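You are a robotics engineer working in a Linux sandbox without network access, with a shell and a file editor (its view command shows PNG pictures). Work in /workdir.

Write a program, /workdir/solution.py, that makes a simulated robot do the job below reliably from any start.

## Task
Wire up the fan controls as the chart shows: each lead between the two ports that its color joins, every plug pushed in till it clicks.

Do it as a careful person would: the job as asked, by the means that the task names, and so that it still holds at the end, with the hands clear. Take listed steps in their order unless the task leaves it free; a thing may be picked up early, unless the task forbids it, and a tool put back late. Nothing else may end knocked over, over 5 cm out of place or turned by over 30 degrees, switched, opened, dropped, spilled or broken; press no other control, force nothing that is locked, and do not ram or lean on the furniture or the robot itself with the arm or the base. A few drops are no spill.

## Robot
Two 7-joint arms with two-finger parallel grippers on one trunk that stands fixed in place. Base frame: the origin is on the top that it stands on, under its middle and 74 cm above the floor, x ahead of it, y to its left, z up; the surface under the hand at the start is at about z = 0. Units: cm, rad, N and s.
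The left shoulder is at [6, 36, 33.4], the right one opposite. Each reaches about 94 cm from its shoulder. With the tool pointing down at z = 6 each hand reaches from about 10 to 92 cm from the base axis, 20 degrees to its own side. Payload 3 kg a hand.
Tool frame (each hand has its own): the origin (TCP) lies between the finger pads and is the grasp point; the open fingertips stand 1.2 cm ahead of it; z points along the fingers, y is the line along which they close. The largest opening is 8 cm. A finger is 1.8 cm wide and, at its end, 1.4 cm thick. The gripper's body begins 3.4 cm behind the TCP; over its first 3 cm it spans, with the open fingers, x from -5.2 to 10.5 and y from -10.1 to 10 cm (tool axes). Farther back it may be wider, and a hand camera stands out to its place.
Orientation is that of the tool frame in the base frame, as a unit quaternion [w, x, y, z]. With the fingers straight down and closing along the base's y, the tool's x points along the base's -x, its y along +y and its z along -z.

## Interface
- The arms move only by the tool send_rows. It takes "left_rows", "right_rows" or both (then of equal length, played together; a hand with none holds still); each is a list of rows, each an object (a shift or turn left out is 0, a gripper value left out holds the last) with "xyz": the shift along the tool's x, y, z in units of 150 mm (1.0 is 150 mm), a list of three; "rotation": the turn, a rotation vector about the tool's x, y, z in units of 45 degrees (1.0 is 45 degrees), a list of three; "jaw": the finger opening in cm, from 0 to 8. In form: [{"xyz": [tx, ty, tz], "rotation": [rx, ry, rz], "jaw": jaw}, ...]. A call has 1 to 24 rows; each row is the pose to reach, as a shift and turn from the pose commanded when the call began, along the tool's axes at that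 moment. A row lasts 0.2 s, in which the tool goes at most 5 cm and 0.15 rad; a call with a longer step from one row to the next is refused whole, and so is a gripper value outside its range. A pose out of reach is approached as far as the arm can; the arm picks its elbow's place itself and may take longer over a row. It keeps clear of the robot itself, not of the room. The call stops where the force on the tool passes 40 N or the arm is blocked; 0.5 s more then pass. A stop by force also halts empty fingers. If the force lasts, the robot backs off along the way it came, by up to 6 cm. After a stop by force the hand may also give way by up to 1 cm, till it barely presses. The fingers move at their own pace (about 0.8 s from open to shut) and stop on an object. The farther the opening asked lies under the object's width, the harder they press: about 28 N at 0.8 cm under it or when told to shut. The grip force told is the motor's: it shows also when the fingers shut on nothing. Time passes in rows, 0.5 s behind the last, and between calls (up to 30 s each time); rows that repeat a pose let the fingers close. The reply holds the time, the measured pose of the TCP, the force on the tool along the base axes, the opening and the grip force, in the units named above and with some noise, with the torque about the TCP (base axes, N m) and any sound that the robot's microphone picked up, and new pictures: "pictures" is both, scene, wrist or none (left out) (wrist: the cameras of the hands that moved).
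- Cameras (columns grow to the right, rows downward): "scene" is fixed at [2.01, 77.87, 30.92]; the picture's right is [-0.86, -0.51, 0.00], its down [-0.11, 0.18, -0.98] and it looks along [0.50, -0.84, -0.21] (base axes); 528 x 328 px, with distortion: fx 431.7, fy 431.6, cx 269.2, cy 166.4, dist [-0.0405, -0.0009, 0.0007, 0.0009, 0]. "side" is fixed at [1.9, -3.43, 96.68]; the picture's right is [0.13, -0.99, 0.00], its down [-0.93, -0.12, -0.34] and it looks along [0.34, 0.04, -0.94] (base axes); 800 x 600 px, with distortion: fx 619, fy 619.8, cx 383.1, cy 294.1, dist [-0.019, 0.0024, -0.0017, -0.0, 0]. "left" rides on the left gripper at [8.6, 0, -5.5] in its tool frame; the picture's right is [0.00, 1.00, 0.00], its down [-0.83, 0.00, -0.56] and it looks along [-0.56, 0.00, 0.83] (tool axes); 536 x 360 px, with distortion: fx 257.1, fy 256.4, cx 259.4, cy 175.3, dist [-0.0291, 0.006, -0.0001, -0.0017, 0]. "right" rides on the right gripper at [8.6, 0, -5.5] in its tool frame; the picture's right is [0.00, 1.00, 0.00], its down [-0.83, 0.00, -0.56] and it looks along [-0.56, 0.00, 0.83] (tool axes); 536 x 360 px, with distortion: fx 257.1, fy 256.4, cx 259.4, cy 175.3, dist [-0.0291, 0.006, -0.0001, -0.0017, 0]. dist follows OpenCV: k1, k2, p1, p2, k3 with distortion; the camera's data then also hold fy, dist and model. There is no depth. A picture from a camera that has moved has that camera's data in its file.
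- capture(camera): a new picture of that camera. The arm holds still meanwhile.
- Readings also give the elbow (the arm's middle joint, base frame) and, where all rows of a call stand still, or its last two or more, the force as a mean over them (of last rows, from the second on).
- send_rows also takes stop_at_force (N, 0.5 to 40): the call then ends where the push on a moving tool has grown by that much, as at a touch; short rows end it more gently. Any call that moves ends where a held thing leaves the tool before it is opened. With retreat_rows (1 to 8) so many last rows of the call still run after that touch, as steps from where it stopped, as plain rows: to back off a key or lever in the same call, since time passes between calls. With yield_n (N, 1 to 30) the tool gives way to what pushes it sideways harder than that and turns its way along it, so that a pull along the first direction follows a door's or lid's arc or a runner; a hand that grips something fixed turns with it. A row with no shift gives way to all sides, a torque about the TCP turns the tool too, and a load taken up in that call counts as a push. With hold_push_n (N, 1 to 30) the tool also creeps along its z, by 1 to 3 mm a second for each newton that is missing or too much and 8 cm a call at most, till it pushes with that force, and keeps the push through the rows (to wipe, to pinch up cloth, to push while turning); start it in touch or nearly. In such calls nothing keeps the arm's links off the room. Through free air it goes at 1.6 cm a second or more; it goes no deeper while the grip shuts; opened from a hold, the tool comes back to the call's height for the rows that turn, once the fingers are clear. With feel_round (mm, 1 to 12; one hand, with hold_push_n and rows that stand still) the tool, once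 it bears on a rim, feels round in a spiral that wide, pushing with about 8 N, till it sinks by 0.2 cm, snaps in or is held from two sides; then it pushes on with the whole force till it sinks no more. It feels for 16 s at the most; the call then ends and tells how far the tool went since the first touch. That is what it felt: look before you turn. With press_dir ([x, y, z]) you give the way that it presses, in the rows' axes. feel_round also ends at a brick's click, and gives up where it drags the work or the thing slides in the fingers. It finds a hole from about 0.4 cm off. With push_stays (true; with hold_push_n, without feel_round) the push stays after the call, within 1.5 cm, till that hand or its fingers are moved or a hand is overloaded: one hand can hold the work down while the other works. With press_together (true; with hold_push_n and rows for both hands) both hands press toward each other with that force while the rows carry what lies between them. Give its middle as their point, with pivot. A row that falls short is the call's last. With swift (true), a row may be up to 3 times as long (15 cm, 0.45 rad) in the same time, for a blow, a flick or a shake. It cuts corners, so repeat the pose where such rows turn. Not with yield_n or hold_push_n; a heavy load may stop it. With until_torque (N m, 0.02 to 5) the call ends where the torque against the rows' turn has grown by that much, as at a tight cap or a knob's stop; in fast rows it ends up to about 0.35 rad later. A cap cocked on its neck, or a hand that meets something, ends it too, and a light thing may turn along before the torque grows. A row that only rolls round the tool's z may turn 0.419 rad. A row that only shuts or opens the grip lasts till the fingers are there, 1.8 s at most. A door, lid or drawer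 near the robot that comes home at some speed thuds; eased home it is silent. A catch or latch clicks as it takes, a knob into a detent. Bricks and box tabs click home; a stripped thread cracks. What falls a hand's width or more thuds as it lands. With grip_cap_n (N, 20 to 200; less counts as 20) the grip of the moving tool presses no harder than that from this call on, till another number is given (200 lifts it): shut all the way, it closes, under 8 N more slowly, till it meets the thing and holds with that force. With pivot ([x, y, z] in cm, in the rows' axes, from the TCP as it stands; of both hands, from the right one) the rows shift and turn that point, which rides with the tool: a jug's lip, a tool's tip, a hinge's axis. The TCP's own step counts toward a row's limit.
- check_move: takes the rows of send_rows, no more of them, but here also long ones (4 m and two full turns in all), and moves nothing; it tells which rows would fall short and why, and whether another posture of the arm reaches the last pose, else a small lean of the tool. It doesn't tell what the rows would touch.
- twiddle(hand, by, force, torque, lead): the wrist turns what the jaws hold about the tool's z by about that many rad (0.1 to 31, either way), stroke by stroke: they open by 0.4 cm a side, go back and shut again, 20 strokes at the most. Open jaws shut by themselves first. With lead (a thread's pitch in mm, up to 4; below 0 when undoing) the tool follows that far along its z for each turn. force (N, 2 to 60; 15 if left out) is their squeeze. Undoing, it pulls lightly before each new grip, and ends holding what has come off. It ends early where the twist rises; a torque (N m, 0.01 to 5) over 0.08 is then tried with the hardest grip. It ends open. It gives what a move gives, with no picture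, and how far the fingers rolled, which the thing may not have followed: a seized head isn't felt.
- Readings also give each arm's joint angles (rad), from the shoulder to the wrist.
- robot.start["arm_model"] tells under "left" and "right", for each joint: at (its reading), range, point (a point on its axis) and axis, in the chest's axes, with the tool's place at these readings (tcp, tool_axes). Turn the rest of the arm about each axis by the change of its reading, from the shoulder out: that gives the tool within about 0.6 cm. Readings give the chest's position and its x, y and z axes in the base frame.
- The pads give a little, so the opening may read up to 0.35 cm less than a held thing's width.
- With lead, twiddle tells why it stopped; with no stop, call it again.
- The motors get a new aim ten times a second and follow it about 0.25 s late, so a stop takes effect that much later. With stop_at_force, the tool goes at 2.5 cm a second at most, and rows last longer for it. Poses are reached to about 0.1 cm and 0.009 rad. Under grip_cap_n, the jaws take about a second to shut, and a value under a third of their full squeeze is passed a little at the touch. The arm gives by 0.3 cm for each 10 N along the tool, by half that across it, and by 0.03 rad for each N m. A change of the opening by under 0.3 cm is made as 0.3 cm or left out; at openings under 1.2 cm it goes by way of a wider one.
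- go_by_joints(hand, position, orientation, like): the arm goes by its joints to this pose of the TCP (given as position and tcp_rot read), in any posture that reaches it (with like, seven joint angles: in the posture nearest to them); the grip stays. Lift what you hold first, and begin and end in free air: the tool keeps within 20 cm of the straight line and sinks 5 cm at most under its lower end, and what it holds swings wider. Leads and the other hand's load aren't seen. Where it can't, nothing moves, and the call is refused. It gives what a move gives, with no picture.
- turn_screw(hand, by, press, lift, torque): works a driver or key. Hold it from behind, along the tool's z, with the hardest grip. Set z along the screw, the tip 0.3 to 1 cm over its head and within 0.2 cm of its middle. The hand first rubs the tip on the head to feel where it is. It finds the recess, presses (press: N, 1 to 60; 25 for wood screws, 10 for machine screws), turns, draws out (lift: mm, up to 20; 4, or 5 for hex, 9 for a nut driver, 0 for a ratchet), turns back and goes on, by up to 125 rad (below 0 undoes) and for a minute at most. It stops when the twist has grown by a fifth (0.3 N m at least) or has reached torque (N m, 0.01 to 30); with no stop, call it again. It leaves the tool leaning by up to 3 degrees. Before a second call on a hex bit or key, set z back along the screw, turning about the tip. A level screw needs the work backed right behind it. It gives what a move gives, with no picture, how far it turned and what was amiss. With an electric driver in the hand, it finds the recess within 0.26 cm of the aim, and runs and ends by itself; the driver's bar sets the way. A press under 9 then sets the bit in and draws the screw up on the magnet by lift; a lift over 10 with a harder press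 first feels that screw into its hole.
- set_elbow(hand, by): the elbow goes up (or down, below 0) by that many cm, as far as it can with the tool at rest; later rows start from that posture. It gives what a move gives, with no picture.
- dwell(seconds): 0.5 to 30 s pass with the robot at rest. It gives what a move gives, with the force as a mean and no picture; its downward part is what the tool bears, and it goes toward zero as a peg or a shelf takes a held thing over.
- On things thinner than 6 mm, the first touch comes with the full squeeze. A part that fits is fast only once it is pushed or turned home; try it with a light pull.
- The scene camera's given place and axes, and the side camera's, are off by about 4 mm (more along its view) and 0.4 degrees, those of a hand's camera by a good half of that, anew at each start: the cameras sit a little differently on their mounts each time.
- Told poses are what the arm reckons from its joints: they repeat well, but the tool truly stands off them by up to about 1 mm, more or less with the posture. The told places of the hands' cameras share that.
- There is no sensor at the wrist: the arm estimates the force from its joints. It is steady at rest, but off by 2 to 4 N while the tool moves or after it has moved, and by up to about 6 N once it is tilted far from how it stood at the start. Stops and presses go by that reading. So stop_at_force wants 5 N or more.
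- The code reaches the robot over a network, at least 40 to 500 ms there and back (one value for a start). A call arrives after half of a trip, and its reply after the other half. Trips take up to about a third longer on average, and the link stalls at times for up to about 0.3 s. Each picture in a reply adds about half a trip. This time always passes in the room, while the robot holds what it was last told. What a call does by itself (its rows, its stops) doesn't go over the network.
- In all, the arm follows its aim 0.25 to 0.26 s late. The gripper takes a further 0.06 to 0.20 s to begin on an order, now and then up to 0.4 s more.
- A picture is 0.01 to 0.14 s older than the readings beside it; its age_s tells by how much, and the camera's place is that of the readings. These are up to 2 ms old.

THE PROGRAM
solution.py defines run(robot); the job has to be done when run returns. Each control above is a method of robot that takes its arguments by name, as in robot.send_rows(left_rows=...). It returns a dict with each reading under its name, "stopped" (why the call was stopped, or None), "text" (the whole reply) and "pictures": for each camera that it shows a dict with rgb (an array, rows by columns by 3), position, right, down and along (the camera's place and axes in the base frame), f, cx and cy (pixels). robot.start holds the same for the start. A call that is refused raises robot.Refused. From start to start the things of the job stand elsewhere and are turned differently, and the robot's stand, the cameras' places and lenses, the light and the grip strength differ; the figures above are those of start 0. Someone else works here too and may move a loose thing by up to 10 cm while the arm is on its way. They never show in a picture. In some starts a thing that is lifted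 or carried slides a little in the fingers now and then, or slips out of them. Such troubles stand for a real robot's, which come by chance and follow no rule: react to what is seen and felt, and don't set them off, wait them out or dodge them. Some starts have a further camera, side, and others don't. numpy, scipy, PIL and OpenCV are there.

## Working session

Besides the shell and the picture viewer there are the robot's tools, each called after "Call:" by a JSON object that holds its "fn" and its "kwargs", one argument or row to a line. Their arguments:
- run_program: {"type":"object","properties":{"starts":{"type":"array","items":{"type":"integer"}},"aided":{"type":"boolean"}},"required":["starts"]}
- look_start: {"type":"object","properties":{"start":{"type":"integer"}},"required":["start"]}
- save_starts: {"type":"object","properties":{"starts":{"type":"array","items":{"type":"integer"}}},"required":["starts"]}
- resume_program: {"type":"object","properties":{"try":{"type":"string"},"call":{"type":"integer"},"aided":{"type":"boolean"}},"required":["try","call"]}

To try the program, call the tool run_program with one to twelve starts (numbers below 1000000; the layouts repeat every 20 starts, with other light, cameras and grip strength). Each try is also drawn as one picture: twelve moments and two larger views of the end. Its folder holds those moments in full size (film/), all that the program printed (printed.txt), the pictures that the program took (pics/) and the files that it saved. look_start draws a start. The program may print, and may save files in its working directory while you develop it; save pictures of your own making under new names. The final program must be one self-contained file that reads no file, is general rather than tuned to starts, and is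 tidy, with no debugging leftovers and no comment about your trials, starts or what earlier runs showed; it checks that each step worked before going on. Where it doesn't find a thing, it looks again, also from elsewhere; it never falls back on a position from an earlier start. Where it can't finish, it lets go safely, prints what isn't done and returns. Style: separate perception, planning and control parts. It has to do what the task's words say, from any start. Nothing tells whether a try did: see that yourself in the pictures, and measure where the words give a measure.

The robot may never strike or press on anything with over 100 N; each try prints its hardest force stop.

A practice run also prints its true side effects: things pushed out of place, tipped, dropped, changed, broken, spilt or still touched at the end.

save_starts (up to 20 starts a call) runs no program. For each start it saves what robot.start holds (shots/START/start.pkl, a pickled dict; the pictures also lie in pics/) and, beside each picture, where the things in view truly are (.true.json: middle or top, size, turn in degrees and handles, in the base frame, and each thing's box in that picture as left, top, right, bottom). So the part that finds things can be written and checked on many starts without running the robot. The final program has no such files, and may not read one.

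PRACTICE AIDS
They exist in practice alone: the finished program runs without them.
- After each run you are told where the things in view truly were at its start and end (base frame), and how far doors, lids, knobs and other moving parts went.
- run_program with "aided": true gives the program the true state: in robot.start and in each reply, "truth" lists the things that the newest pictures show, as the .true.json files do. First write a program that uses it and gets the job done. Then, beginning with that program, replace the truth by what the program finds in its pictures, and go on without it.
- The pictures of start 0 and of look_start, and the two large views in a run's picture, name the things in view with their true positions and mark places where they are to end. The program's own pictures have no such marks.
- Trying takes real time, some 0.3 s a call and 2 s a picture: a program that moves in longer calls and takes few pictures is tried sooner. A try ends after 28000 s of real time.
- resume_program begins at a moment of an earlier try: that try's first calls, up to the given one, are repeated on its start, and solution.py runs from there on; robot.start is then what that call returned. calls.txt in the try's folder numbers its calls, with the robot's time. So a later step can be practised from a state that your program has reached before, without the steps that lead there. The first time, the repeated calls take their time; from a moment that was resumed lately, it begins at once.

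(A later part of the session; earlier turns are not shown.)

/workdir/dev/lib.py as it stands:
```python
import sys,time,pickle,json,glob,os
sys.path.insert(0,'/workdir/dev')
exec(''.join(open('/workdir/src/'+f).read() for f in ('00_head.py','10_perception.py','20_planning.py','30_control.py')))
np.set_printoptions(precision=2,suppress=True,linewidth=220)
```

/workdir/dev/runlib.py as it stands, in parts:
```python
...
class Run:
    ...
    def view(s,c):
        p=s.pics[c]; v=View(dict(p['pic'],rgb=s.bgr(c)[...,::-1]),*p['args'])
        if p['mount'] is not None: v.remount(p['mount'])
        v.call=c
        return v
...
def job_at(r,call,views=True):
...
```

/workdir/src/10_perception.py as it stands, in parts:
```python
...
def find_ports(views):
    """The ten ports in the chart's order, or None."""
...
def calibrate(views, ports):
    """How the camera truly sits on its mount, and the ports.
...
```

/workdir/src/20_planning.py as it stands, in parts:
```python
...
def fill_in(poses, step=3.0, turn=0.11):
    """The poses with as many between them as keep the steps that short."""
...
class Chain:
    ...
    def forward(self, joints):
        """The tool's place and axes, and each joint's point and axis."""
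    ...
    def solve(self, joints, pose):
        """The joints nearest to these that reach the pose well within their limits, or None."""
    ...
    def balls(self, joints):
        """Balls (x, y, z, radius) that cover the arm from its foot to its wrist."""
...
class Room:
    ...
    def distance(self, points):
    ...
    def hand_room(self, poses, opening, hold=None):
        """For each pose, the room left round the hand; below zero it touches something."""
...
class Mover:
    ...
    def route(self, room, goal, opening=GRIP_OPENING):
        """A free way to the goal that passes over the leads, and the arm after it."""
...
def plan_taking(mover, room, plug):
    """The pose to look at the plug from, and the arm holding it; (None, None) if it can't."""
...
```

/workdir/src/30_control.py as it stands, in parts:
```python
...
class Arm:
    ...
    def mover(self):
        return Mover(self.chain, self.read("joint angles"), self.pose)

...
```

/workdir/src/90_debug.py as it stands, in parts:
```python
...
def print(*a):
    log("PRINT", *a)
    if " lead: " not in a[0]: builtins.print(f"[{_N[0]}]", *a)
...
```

View /workdir/tmp/a.png

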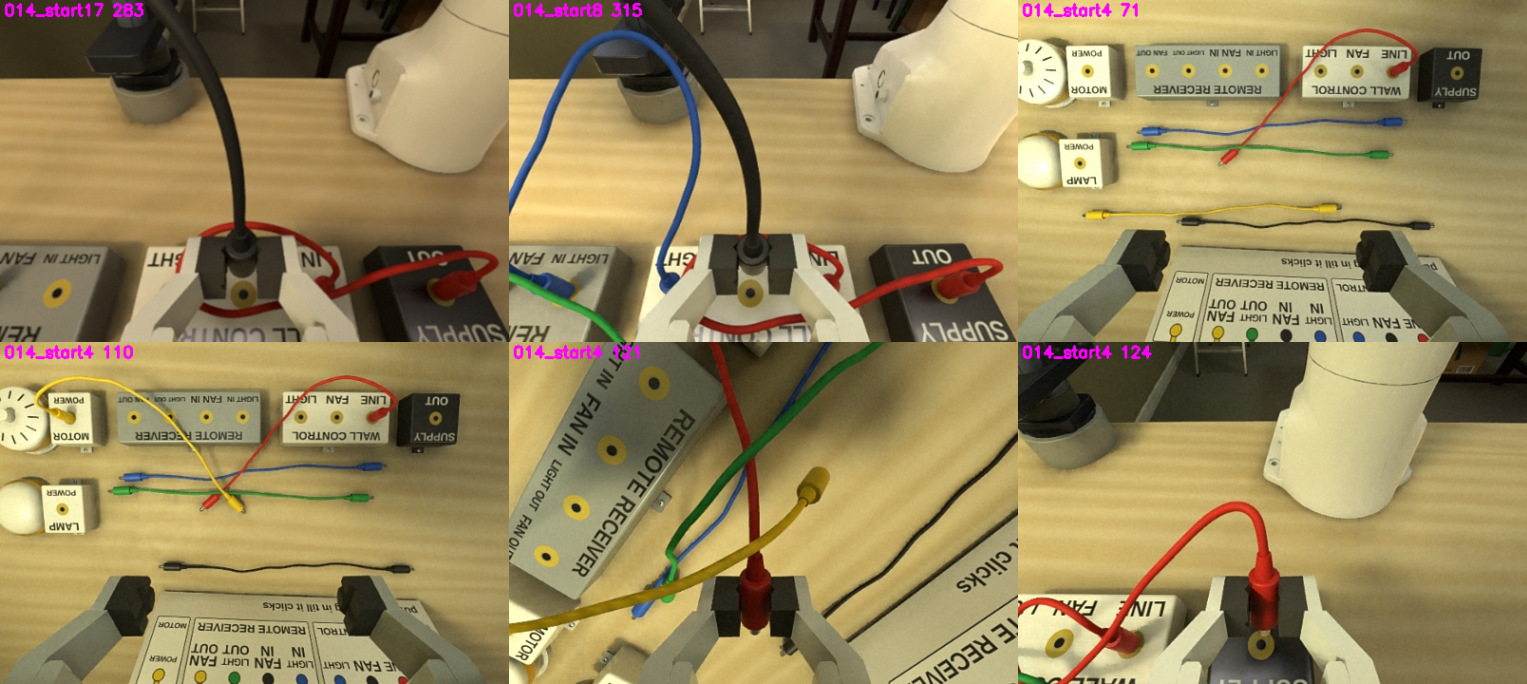

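```bash
cd /workdir/dev && python - <<'E'
from runlib import *
import lib
r=Run('014_start8'); j=job_at(r,144)
pl=[p for p in j.scene.plugs if p.colour=='yellow' and p.centre[1]<0][0]
room=j.room(); look,_=plan_taking(j.arm.mover,room,pl); path,mv=j.arm.mover.route(room,look)
q=j.arm.mover.joints; P=fill_in([j.arm.pose,*path],4,.11)[1:]; print(len(P),j.arm.pose,q)
for i,p in enumerate(P):
    q=j.arm.chain.solve(q,p); B=j.arm.chain.balls(q)
    if i%2 or i==len(P)-1: print(i,p,q,room.hand_room(p,2.4),(room.distance(B[:8,:3])-B[:8,3]).min().round(1), np.linalg.norm(j.arm.chain.forward(q)[2][5]-j.arm.chain.points[0]).round(1))
print(r.states[151]['readings']['left_position'])
# ring height
for n in ('014_start4','014_start8','014_start12','014_start17'):
    r=Run(n); cs=sorted(r.pics); out=[]
    for calls in (cs[:5],cs[6:11]):
        V=[r.view(c) for c in calls]; P=find_ports(V[:3]); row=[]
        for h in (3.2,3.35,3.5):
            m,Q=calibrate(V,P*[1,1,0]+h*Z); row.append(f"{h}: m{m[:3]} x{Q[:9,0].mean():.2f} y {Q[0,1]:.2f} {Q[8,1]:.2f} lamp {Q[9,0]:.2f}")
        print(n,' | '.join(row))
E
```

```text
21 [46.1  19.94 28.62 -0.    0.59] [0.1  0.06 0.2  2.09 0.16 1.57 0.26]
1 [45.42 17.17 28.77 -0.08  0.53] [0.14 0.03 0.24 2.12 0.14 1.51 0.25] [9.] 19.0 49.1
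3 [44.07 11.63 29.08 -0.25  0.39] [ 0.21 -0.02  0.31  2.15  0.11  1.39  0.23] [9.] 18.9 48.1
5 [42.71  6.08 29.39 -0.41  0.26] [ 0.28 -0.04  0.38  2.17  0.08  1.26  0.21] [9.] 18.0 47.6
7 [41.36  0.54 29.69 -0.57  0.13] [ 0.34 -0.04  0.44  2.18  0.05  1.13  0.18] [9.] 16.0 47.5
9 [40.   -5.   30.   -0.73  0.  ] [ 0.39 -0.01  0.49  2.17  0.01  0.99  0.14] [9.] 13.3 47.7
11 [ 42.72 -11.3   28.86  -0.94   0.05] [ 0.43  0.25  0.52  1.89 -0.14  1.09  0.06] [9.] 16.4 54.8
13 [ 45.43 -17.61  27.71  -1.15   0.1 ] [ 0.52  0.52  0.52  1.54 -0.28  1.26 -0.05] [9.] 7.1 62.0
15 [ 48.15 -23.91  26.57  -1.36   0.15] [ 0.69  0.84  0.5   1.03 -0.41  1.5  -0.23] [9.] 4.1 69.1Traceback (most recent call last):
  File "<stdin>", line 8, in <module>
  File "<string>", line 684, in balls
  File "<string>", line 657, in forward
TypeError: unsupported operand type(s) for -: 'NoneType' and 'float'
```

```bash
cd /workdir && ls && cat build.sh && wc -l src/* && cat src/00_head.py && cat src/10_perception.py
```

```text
__pycache__
build.sh
dev
pics
runs
shots
solution.py
src
start0
tmp
#!/bin/bash
cd /workdir
if [ "$1" = final ]; then cat src/00_head.py src/10_perception.py src/20_planning.py src/30_control.py > solution.py
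else cat src/00_head.py src/10_perception.py src/20_planning.py src/30_control.py src/90_debug.py $2 > solution.py; fi
python -m py_compile solution.py && wc -l solution.py
  122 src/00_head.py
  446 src/10_perception.py
  534 src/20_planning.py
  350 src/30_control.py
   83 src/90_debug.py
 1535 total
"""Wire up the fan controls as the chart shows.

The hand cameras find the ports, the chart and the plugs. Each plug is taken
from above near its rear end, turned pin down and pushed into a port of its
colour till it clicks. Lengths are in cm, angles in rad and forces in N.
"""
from copy import copy
from dataclasses import dataclass, field
from itertools import product

import cv2
import numpy as np
from scipy import ndimage
from scipy.optimize import least_squares
from scipy.spatial.transform import Rotation

rad = np.radians
X, Y, Z = np.eye(3)

# The parts' sizes.
PLUG_RADIUS = 0.65
PLUG_HALF = 1.3                 # half the length of a plug's body
PIN = 1.0
BOOT = 1.0
CABLE_RADIUS = 0.2
BOX_TOP = 3.2
BOX_HALF_DEPTH = 3.5
PORT_PITCH = 5.0
CHART_HALF_WIDTH = 21.0
CHART_LENGTH = 30.4
CHART_DEPTH = 19.3
CHART_SLOPE = rad(59)

# The ports as the chart lists them: the row from left to right, then the lamp.
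PORT_NAMES = ("supply OUT", "wall LINE", "wall FAN", "wall LIGHT", "receiver LIGHT IN",
              "receiver FAN IN", "receiver LIGHT OUT", "receiver FAN OUT", "motor POWER",
              "lamp POWER")
# Each box: its first port, its last port and how far it reaches past them.
BOXES = ((0, 0, 3.5), (1, 3, 2.5), (4, 7, 2.5), (8, 8, 3.0), (9, 9, 3.0))
COLOURS = ("red", "black", "blue", "green", "yellow")


# ----------------------------------------------------------------------------
# Geometry
# ----------------------------------------------------------------------------

def unit(vector):
    return np.asarray(vector, float) / np.linalg.norm(vector)


def heading(angle):
    return np.array([np.cos(angle), np.sin(angle), 0.0])


def bearing(vector):
    return np.arctan2(vector[1], vector[0])


def wrap(angle):
    return (angle + np.pi) % (2 * np.pi) - np.pi


def across(axis):
    """Two unit vectors at right angles to the axis and to each other."""
    first = unit(np.cross(axis, Z if abs(axis[2]) < 0.8 else X))
    return first, np.cross(axis, first)


def grid(*ranges):
    return np.array(list(product(*ranges)), float)


def box_distance(points, low, high):
    """Signed distance from points to a box that lies along their axes."""
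    gap = np.maximum(np.subtract(low, points), np.subtract(points, high))
    return np.linalg.norm(np.maximum(gap, 0), axis=-1) + np.minimum(gap.max(axis=-1), 0)


@dataclass
class Plug:
    colour: str
    centre: np.ndarray
    axis: np.ndarray            # from the cable towards the pin
    match: float = 0.0

    @property
    def tip(self):
        return self.centre + (PLUG_HALF + PIN) * self.axis

    @property
    def rear(self):
        return self.centre - PLUG_HALF * self.axis


@dataclass
class Chart:
    foot: np.ndarray            # the middle of the board's lower edge
    yaw: float

    @property
    def axes(self):
        """Rows: away from the robot, to the left, up."""
        return np.array([heading(self.yaw), heading(self.yaw + np.pi / 2), Z])

    def face(self, left, up):
        """Points on the board, so far left of its middle and so far up its slope."""
        left, up = np.broadcast_arrays(left, up)
        local = np.stack([up * np.cos(CHART_SLOPE), left, up * np.sin(CHART_SLOPE)], axis=-1)
        return self.foot + local @ self.axes

    def corners(self):
        sides = (-CHART_HALF_WIDTH, CHART_HALF_WIDTH)
        board = grid(sides, (0, CHART_LENGTH))
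        base = self.foot + grid((CHART_DEPTH,), sides, (0,)) @ self.axes
        return np.vstack([self.face(*board.T), base])

    def distance(self, points):
        ahead, left, up = np.moveaxis((points - self.foot) @ self.axes.T, -1, 0)
        front = up * np.cos(CHART_SLOPE) - ahead * np.sin(CHART_SLOPE)
        body = np.maximum.reduce([front, up - CHART_LENGTH * np.sin(CHART_SLOPE), -ahead])
        side = np.abs(left) - CHART_HALF_WIDTH
        return np.where(np.minimum(body, side) > 0, np.hypot(body, side), np.maximum(body, side))


# ----------------------------------------------------------------------------
# Perception
# ----------------------------------------------------------------------------

# Log colour ratios (red to green, blue to yellow) with the table's taken as zero:
# for each colour, the background nearest to it and the colour itself.
NEUTRAL = np.array([-0.08, 0.27])
HUES = {"red": ((0, 0), (1.0, -0.4)), "green": ((0, 0), (-0.92, 0.07)),
        "yellow": ((0, 0), (0.06, -1.1)), "blue": (NEUTRAL, (-0.55, 1.19))}
PAD_CORNER = np.array([0.75, 3.67, 1.2])    # an open finger pad's inner corner, in the tool's frame


class View:
    """One picture of a hand camera, freed of distortion."""

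    def __init__(self, picture, tool_position, tool_axes, opening, table_tint=None):
        self.origin = np.array(picture["position"], float)
        self.axes = np.column_stack([picture["right"], picture["down"], picture["along"]])
        self.focal = picture["f"]
        self.lens = np.array([[picture["f"], 0, picture["cx"]],
                              [0, picture.get("fy", picture["f"]), picture["cy"]], [0, 0, 1]])
        rgb = cv2.undistort(np.asarray(picture["rgb"], np.float32), self.lens,
                            np.array(picture.get("dist", np.zeros(5)), float))
        self.shape = rgb.shape[:2]
        self.value = rgb.max(axis=2) + 4
        logs = np.log(cv2.GaussianBlur(rgb, (0, 0), 0.6) + 4)
        self.tint = np.dstack([logs[..., 0] - logs[..., 1], logs[..., 2] - logs[..., :2].mean(2)])
        self.tool_position, self.tool_axes = tool_position, tool_axes
        self.clear = self._beside_fingers(opening)
        self.table_tint = self._table_tint() if table_tint is None else table_tint
        self.tint -= self.table_tint
        self._shares = {}

    def remount(self, mount):
        """Correct the told place of the camera by a shift and a turn along its own axes."""
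        self.origin = self.origin + self.axes @ mount[:3]
        self.axes = self.axes @ Rotation.from_rotvec(mount[3:]).as_matrix()

    def in_tool_frame(self):
        view = copy(self)
        view.origin = (self.origin - self.tool_position) @ self.tool_axes
        view.axes = self.tool_axes.T @ self.axes
        view._shares = {}
        return view

    def with_fingers(self):
        view = copy(self)
        view.clear = np.ones(self.shape, bool)
        return view

    def _beside_fingers(self, opening):
        fingers = np.zeros(self.shape, bool)
        for side in (-1, 1):
            tip = grid((-1.0, 1.0), side * (opening / 2 + np.array([-0.3, 1.6])), (-0.8, 1.45))
            root = grid((-1.3, 1.3), side * (opening / 2 + np.array([0.2, 3.2])), (-4.2,))
            for part in (tip, np.vstack([tip[::2], root])):
                fingers |= self.outline(self.tool_position + part @ self.tool_axes.T, 3)
        return ~fingers

    def _table_tint(self):
        tints = self.sample(self.tint, grid(np.arange(31, 50), np.arange(-20, 36), (0,)))
        return np.nanmedian(tints, axis=0)

    def depth(self, points):
        return (points - self.origin) @ self.axes[:, 2]

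    def pixels(self, points):
        local = (points - self.origin) @ self.axes @ self.lens.T
        return local[..., :2] / np.maximum(local[..., 2:], 0.05)

    def ray(self, pixel):
        return unit(self.axes @ np.linalg.solve(self.lens, [pixel[0], pixel[1], 1]))

    def at_height(self, pixel, height):
        ray = self.ray(pixel)
        return self.origin + np.multiply.outer((height - self.origin[2]) / min(ray[2], -0.05), ray)

    def outline(self, points, grow=0):
        """The pixels that the points' convex hull covers."""
        mask = np.zeros(self.shape, np.uint8)
        hull = cv2.convexHull(np.clip(self.pixels(points), -2e4, 2e4).round().astype(np.int32))
        cv2.fillConvexPoly(mask, hull, 1)
        return cv2.dilate(mask, np.ones((2 * grow + 1,) * 2, np.uint8)) > 0

    def sample(self, image, points):
        """The image's values where the points show; NaN where they don't."""
        pixels = self.pixels(points).astype(np.float32).reshape(-1, 2)
        rows = -(-len(pixels) // 1000)
        where = np.resize(pixels, (rows * 1000, 2)).reshape(rows, 1000, 2)
        known = np.where(self.clear.reshape(self.shape + (1,) * (image.ndim - 2)), image, np.nan)
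        values = cv2.remap(known.astype(np.float32), where, None, cv2.INTER_LINEAR,
                           borderValue=(np.nan,) * 4)
        values = values.reshape((-1,) + image.shape[2:])[:len(pixels)]
        return values.reshape(points.shape[:-1] + image.shape[2:])

    def hide(self, points, grow=2):
        self.clear = self.clear & ~self.outline(points, grow)

    def share(self, colour):
        """For each pixel, how much of it has that colour, from 0 to 1."""
        if colour not in self._shares:
            self._shares[colour] = self._black() if colour == "black" else self._hue(colour)
        return self._shares[colour]

    def _hue(self, colour):
        ground, hue = np.array(HUES[colour], np.float32)
        offset, way = self.tint - ground, unit(hue - ground)
        along, aside = offset @ way, np.abs(offset @ [-way[1], way[0]])
        amount = np.clip((along / np.linalg.norm(hue - ground) - 0.16) / 0.44, 0, 1)
        return (amount * np.clip((0.12 + 0.75 * along - aside) / 0.15, 0, 1)).astype(np.float32)

    def _black(self):
        size = int(2.8 * self.focal / max(self.origin[2] - 2, 8)) | 1
        kernel = cv2.getStructuringElement(cv2.MORPH_ELLIPSE, (size, size))
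        ground = cv2.morphologyEx(cv2.GaussianBlur(self.value, (0, 0), 1), cv2.MORPH_CLOSE, kernel)
        return self.darkness(ground)

    def darkness(self, ground):
        grey = np.clip((0.55 - np.linalg.norm(self.tint - NEUTRAL, axis=2)) / 0.2, 0, 1)
        return (np.clip((0.85 - self.value / ground) / 0.4, 0, 1) * grey).astype(np.float32)


def mean_known(values, axis=0, fill=0.0):
    known = np.isfinite(values)
    count = known.sum(axis=axis)
    return np.where(count > 0, np.where(known, values, 0).sum(axis=axis) / np.maximum(count, 1), fill)


def ring_score(view, points):
    """How well a gold ring round a dark hole shows at each of the points."""
    def circle(image, radius):
        offsets = np.array([radius * heading(a) for a in np.arange(12) * np.pi / 6])
        return view.sample(image, points[..., None, :] + offsets)

    gold = np.clip(-view.tint[..., 1], -0.25, 0.6)
    light = np.log(view.value)
    ring = np.sort(circle(gold, 0.58) - circle(gold, 1.12), axis=-1)[..., :9].mean(axis=-1)
    hole = np.median(circle(light, 0.58), axis=-1) - circle(light, 0.12).mean(axis=-1)
    return np.clip(ring / 0.6, 0, 1) * np.clip(0.3 + hole, 0, 1.3)


def find_ring(views, near, reach=1.0):
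    """The middle of the port's ring near that point, and how well it shows."""
    for step in (reach / 5, reach / 20):
        offsets = np.arange(-5, 6) * step
        points = near + grid(offsets, offsets, (0,))
        scores = mean_known(np.array([ring_score(view, points) for view in views]))
        weights = np.maximum(scores - 0.85 * scores.max(), 0) + 1e-9
        near = weights @ points / weights.sum()
    return near, scores.max()


def find_hole(view, near):
    """The middle of a port's hole, seen between the fingers from close by; None if it is hidden."""
    view = view.with_fingers()
    ring, score = find_ring([view], near, 0.6)
    offsets = grid(*[np.arange(-0.5, 0.51, 0.04)] * 2, (0,))
    offsets = offsets[np.linalg.norm(offsets, axis=1) < 0.5]
    for _ in range(2):
        light = view.sample(view.value, ring + offsets)
        hole, rim = np.percentile(light, (10, 75))
        dark = np.clip((rim - light) / (rim - hole + 1e-6) - 0.3, 0, 0.5) + 1e-9
        ring = ring + dark @ offsets / dark.sum()
    return ring if score > 0.4 and np.linalg.norm(ring - near) < 0.6 else None


def find_ports(views):
    """The ten ports in the chart's order, or None."""
    step = 0.25
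    xs, ys = np.arange(14, 52, step), np.arange(-44, 44, step)
    points = np.dstack([*np.meshgrid(xs, ys, indexing="ij"), np.full((len(xs), len(ys)), BOX_TOP)])
    scores = np.nan_to_num([ring_score(view, points) for view in views]).max(axis=0)
    peaks = (scores == ndimage.maximum_filter(scores, 9)) & (scores > 0.3)
    rings = points[peaks][np.argsort(-scores[peaks])[:24]]
    if len(rings) < 7:
        return None

    def near_line(first, second):
        return np.abs(np.cross(rings - first, unit(second - first))[:, 2]) < 0.7

    in_row = max((near_line(a, b) for a, b in product(rings, rings) if a[1] > b[1] + 10),
                 key=np.sum, default=None)
    if in_row is None or in_row.all() or in_row.sum() < 6:
        return None
    slope, offset = np.polyfit(rings[in_row, 1], rings[in_row, 0], 1)
    ys = ys[::-1]
    line = np.column_stack([offset + slope * ys, ys, np.full(len(ys), BOX_TOP)])
    rows = np.round((line[:, 0] - xs[0]) / step).astype(int).clip(0, len(xs) - 1)
    along = ndimage.maximum_filter(scores, (5, 1))[rows, np.arange(len(ys))[::-1]]
    places = arrange_row(ndimage.gaussian_filter1d(along, 1), step)
    ports = np.vstack([line[places], rings[~in_row][0]])
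    found = [find_ring(views, port) for port in ports]
    for first, last, _ in BOXES:
        shifts = [found[i][0] - ports[i] for i in range(first, last + 1) if found[i][1] > 0.2]
        if 2 * len(shifts) <= last - first:
            return None
        ports[first:last + 1] += np.median(shifts, axis=0)
    return ports


def arrange_row(scores, step):
    """The places along the row that suit the boxes' pattern of ports best."""
    best = {place: (score, [place]) for place, score in enumerate(scores)}
    for port in range(1, 9):
        new_box = any(port == first for first, _, _ in BOXES)
        gaps = range(int(6 / step), int(14 / step)) if new_box else [round(PORT_PITCH / step)]
        reached = {}
        for (place, (total, path)), gap in product(best.items(), gaps):
            there = place + gap
            if there < len(scores) and total + scores[there] > reached.get(there, (-1,))[0]:
                reached[there] = (total + scores[there], path + [there])
        best = reached
    return max(best.values())[1]


def pad_corners(views):
    """Where the tips of the open finger pads show: they alone are dark in every picture."""
    light = np.max([view.value / np.median(view.value) for view in views], axis=0)
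    corners = []
    for side in (-1, 1):
        left, top = (views[0].in_tool_frame().pixels(PAD_CORNER * (1, side, 1))
                     + (20 * side - 40, -30)).astype(int)
        patch = cv2.resize(light[top:top + 75, left:left + 80], None, fx=4, fy=4)
        labels, _ = ndimage.label(patch < np.percentile(patch, (8, 75)).mean())
        rows, columns = np.nonzero(labels == np.bincount(labels[labels > 0]).argmax())
        inner = columns.min() if side > 0 else columns.max() + 1
        corners.append((left + inner / 4 - 0.5, top + rows.min() / 4 - 0.5))
    return np.array(corners)


def calibrate(views, ports):
    """How the camera truly sits on its mount, and the ports.

    The pictures show the ports' rings from several sides, and the open fingers.
    """
    own, corners = views[0].in_tool_frame(), pad_corners(views)
    sights = []
    for view, (index, port) in product(views, enumerate(ports)):
        ring, score = find_ring([view], port, 1.2)
        if score > 0.45:
            sights.append((view, index, view.pixels(ring)))
    box_of = [box for box, (first, last, _) in enumerate(BOXES) for _ in range(first, last + 1)]

    def shifted(values):
        return ports + np.pad(values[6:].reshape(-1, 2), ((0, 0), (0, 1)))

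    def misfit(values):
        turn, places = Rotation.from_rotvec(values[3:6]).as_matrix(), shifted(values)
        errors = [values[:3] / 0.2, values[3:6] / rad(0.3), values[6:]]
        errors += [(places - ports)[i + 1, :2] / 0.1 - (places - ports)[i, :2] / 0.1
                   for i in range(len(ports) - 1) if box_of[i] == box_of[i + 1]]
        marks = [(view, places[index], pixel, 0.07) for view, index, pixel in sights]
        marks += [(own, PAD_CORNER * (1, side, 1), pixel, 0.02) for side, pixel in zip((-1, 1), corners)]
        for view, point, pixel, slack in marks:
            local = ((point - view.origin) @ view.axes - values[:3]) @ turn @ view.lens.T
            errors.append((local[:2] / local[2] - pixel) / np.hypot(0.4, slack * view.focal / local[2]))
        return np.concatenate(errors)

    values = least_squares(misfit, np.zeros(6 + 2 * len(ports)), loss="soft_l1", x_scale="jac").x
    return values[:6], shifted(values)


def find_chart(views, near=None):
    """Where the chart stands, from the outline of its pale board; None if it doesn't show."""
    edge, rise = np.linspace(-20, 20, 17), np.linspace(1, 15, 8)
    inside = np.vstack([grid(edge, (0.35,)), grid((-20.65, 20.65), rise), grid(edge[::2], (3.5, 22))])
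    sides = grid((-21.35, 21.35), rise)
    before = grid((-0.35, -1.2), edge, (-0.25,))
    pales = [np.clip(1.6 - np.linalg.norm(view.tint - NEUTRAL * 0.9, axis=2) / 0.15, 0, 1)
             for view in views]
    origin = Chart(np.zeros(3), 0.0)
    marks = np.vstack([origin.face(*inside.T), origin.face(*sides.T), before])
    signs = np.where(np.arange(len(marks)) < len(inside), 1, -1)

    def best_of(guesses, blur):
        turns = Rotation.from_rotvec(np.outer(guesses[:, 2], Z)).as_matrix()
        points = marks @ turns.transpose(0, 2, 1) + (guesses * [1, 1, 0] + 0.25 * Z)[:, None]
        seen = mean_known(np.array([view.sample(cv2.GaussianBlur(pale, (0, 0), blur), points)
                                    for view, pale in zip(views, pales)]), fill=0.5)
        scores = ((2 * seen - 1) * signs).mean(axis=1)
        return guesses[scores.argmax()], scores.max()

    if near is None:
        guess, _ = best_of(grid(np.arange(41, 60, 1.2), np.arange(-20, 28, 1.5),
                                rad(np.arange(-18, 19, 3))), 4)
    else:
        guess = np.array([*near.foot[:2], near.yaw])
    for scale, blur in ((1, 2), (0.35, 1), (0.12, 1)):
        steps = np.arange(-3, 4) * scale
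        guess, score = best_of(guess + grid(0.5 * steps, 0.7 * steps, rad(steps)), blur)
    return Chart(np.array([guess[0], guess[1], 0.25]), guess[2]) if score > 0.45 else None


def read_chart(view, chart):
    """The colour of the line that ends at each port, or None.

    A scan across the board that cuts nine lines gives the row's ports from left to
    right. The line that has only one end in the row leads to the lamp.
    """
    step = 0.1
    lefts = np.arange(CHART_HALF_WIDTH - 0.5, 0.5 - CHART_HALF_WIDTH, -step)
    readings = []
    for up in np.arange(5, CHART_LENGTH - 5, 0.25):
        points = chart.face(lefts[:, None], up + np.linspace(-0.7, 0.7, 5))
        shares = np.array([view.sample(view.share(colour), points).min(axis=1) for colour in COLOURS])
        if np.isnan(shares).any():
            continue
        runs = ndimage.find_objects(ndimage.label(shares.max(axis=0) > 0.5)[0])
        row = [COLOURS[shares[:, run].sum(axis=1).argmax()] for run, in runs
               if (run.stop - run.start) * step > 0.35]
        single = [colour for colour in COLOURS if row.count(colour) == 1]
        if len(row) == 9 and len(single) == 1 and max(map(row.count, COLOURS)) == 2:
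            readings.append(tuple(row + single))
    return max(readings, key=readings.count) if len(readings) >= 3 else None


RIM = np.array([(np.cos(a), np.sin(a)) for a in np.arange(16) * np.pi / 8])
# A plug's parts, each as two rims (place along the axis, radius): body, boot, cable.
PLUG_PARTS = (((PLUG_HALF, PLUG_RADIUS), (-PLUG_HALF, PLUG_RADIUS)),
              ((-PLUG_HALF, 0.38), (-PLUG_HALF - BOOT, 0.27)),
              ((-PLUG_HALF, CABLE_RADIUS), (-PLUG_HALF - BOOT - 2, CABLE_RADIUS)))


def silhouette(view, centre, axis, pixels, parts=PLUG_PARTS):
    """How far, in pixels, each of these pixels lies outside a plug's outline."""
    rim = RIM @ across(axis)
    outside = np.full(len(pixels), np.inf)
    for part in parts:
        points = np.vstack([centre + along * axis + radius * rim for along, radius in part])
        corners = view.pixels(points)
        hull = corners[cv2.convexHull(corners.astype(np.float32), returnPoints=False)[:, 0]]
        edges = np.roll(hull, -1, axis=0) - hull
        normals = edges[:, ::-1] * [1, -1] / (np.linalg.norm(edges, axis=1)[:, None] + 1e-9)
        outside = np.minimum(outside, (pixels @ normals.T - (hull * normals).sum(axis=1)).max(axis=1))
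    return outside


def fit_plug(views, guess, trust=(0.02, 0.02, 0.3, 0.05, 0.6), rounds=(0.3, 0.0)):
    """The plug near the guess whose outline suits the pictures best.

    trust weighs a shift along x, y and z and the two turns against the pictures.
    """
    plug = guess
    for blur in rounds:
        patches = [patch for view in views if (patch := plug_patch(view, plug, blur))]
        if not patches:
            return Plug(guess.colour, guess.centre, guess.axis)
        tilts = np.array(across(guess.axis))

        def pose(change):
            return guess.centre + change[:3], unit(guess.axis + change[3:] @ tilts)

        def covers(change):
            return np.concatenate([np.clip(0.5 - silhouette(view, *pose(change), pixels) / soft, 0, 1)
                                   for view, pixels, _, soft, _ in patches])

        seen = np.concatenate([patch[2] for patch in patches])
        weight = np.concatenate([np.full(len(patch[2]), patch[4]) for patch in patches])
        start = np.concatenate([plug.centre - guess.centre, tilts @ plug.axis / (plug.axis @ guess.axis)])
        change = least_squares(
            lambda change: np.concatenate([weight * (covers(change - 1) - seen), trust * (change - 1)]),
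            start + 1, diff_step=5e-3, max_nfev=10, xtol=2e-3, ftol=1e-3).x - 1
        cover = covers(change)
        plug = Plug(guess.colour, *pose(change))
        plug.match = weight**2 @ np.minimum(cover, seen) / (weight**2 @ np.maximum(cover, seen) + 0.05)
    return plug


def plug_patch(view, plug, blur):
    """The pixels round a plug: view, places, colour shares, edge width and weight."""
    if view.depth(plug.centre) < 4:
        return None
    scale = view.focal / view.depth(plug.centre)
    reach = PLUG_HALF + BOOT + 0.3 + blur
    rim = RIM @ across(plug.axis) * (PLUG_RADIUS + 0.4 + blur)
    near = view.outline(plug.centre + np.vstack([rim + reach * plug.axis, rim - reach * plug.axis]))
    stride = max(1, round(scale / 12))
    rows, columns = np.nonzero((near & view.clear)[::stride, ::stride])
    rows, columns = rows * stride, columns * stride
    if len(rows) * stride**2 < 2 * scale**2:
        return None
    share = view.share(plug.colour)
    if blur:
        share = cv2.GaussianBlur(share, (0, 0), 0.6 * blur * scale)
    return (view, np.column_stack([columns, rows]).astype(float), share[rows, columns],
            2.0 + 1.8 * blur * scale, stride / scale)


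def thick_blobs(view, colour):
    """The patches of that colour that are as thick as a plug: middle and long way, in pixels."""
    thickness = cv2.distanceTransform((view.share(colour) > 0.5).astype(np.uint8), cv2.DIST_L2, 5)
    scale = view.focal / view.origin[2]
    labels, _ = ndimage.label((thickness > 0.43 * scale) & view.clear, np.ones((3, 3)))
    for label, box in enumerate(ndimage.find_objects(labels), 1):
        pixels = (np.argwhere(labels[box] == label) + [box[0].start, box[1].start])[:, ::-1]
        if 0.15 * scale**2 < len(pixels) < 5 * scale**2:
            middle = pixels.mean(axis=0)
            yield middle, np.linalg.svd(pixels - middle, full_matrices=False)[2][0]


def find_plugs(views, colour, skip=()):
    """The plugs of that colour, the clearest first, but for those near the points in skip."""
    heights = np.arange(PLUG_RADIUS, 14, 0.25)
    blurred = [cv2.GaussianBlur(view.share(colour), (0, 0), 0.3 * view.focal / view.origin[2])
               for view in views]
    guesses = []
    for view in views:
        for middle, way in thick_blobs(view, colour):
            line = view.at_height(middle, heights)
            support = np.array([other.sample(share, line) for other, share in zip(views, blurred)])
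            scores = (np.nan_to_num(support, nan=0.6) - 0.6).sum(axis=0) - 0.015 * heights
            best = scores.argmax()
            axis = unit(view.at_height(middle + way, heights[best]) - line[best])
            guesses.append((scores[best], Plug(colour, line[best], axis)))
    plugs, tried = [], list(skip)
    for score, guess in sorted(guesses, key=lambda entry: -entry[0])[:10]:
        if score < 0.1 or any(np.linalg.norm(guess.centre - point) < 1.3 for point in tried):
            continue
        axes = [guess.axis, -guess.axis] + [-Z] * int(guess.centre[2] > 1.6)
        plug = max((fit_plug(views, Plug(colour, guess.centre, axis)) for axis in axes),
                   key=lambda plug: plug.match)
        if plug.match > 0.58 and all(np.linalg.norm(plug.centre - point) > 1.1 for point in tried):
            plugs.append(plug)
            tried.append(plug.centre)
    return sorted(plugs, key=lambda plug: -plug.match)


def settled(plug):
    """The plug laid flat, if it lies on the table or on a box as far as pictures can tell."""
    for ground in (0, BOX_TOP):
        if plug.centre[2] - ground < 0.85 and abs(plug.axis[2]) < 0.15 and plug.centre[2] > ground:
            return Plug(plug.colour, np.append(plug.centre[:2], ground + PLUG_RADIUS),
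                        unit(plug.axis * (1, 1, 0)), plug.match)
    return plug


def cable_cover(views, points, colours=COLOURS):
    """For each point, how surely a lead of one of these colours lies there."""
    covers = []
    for colour in colours:
        shares = np.array([view.sample(view.share(colour), points) for view in views])
        least = np.nan_to_num(shares, nan=1.0).min(axis=0)
        covers.append(np.where(np.isfinite(shares).any(axis=0), least, 0))
    return np.max(covers, axis=0)
```

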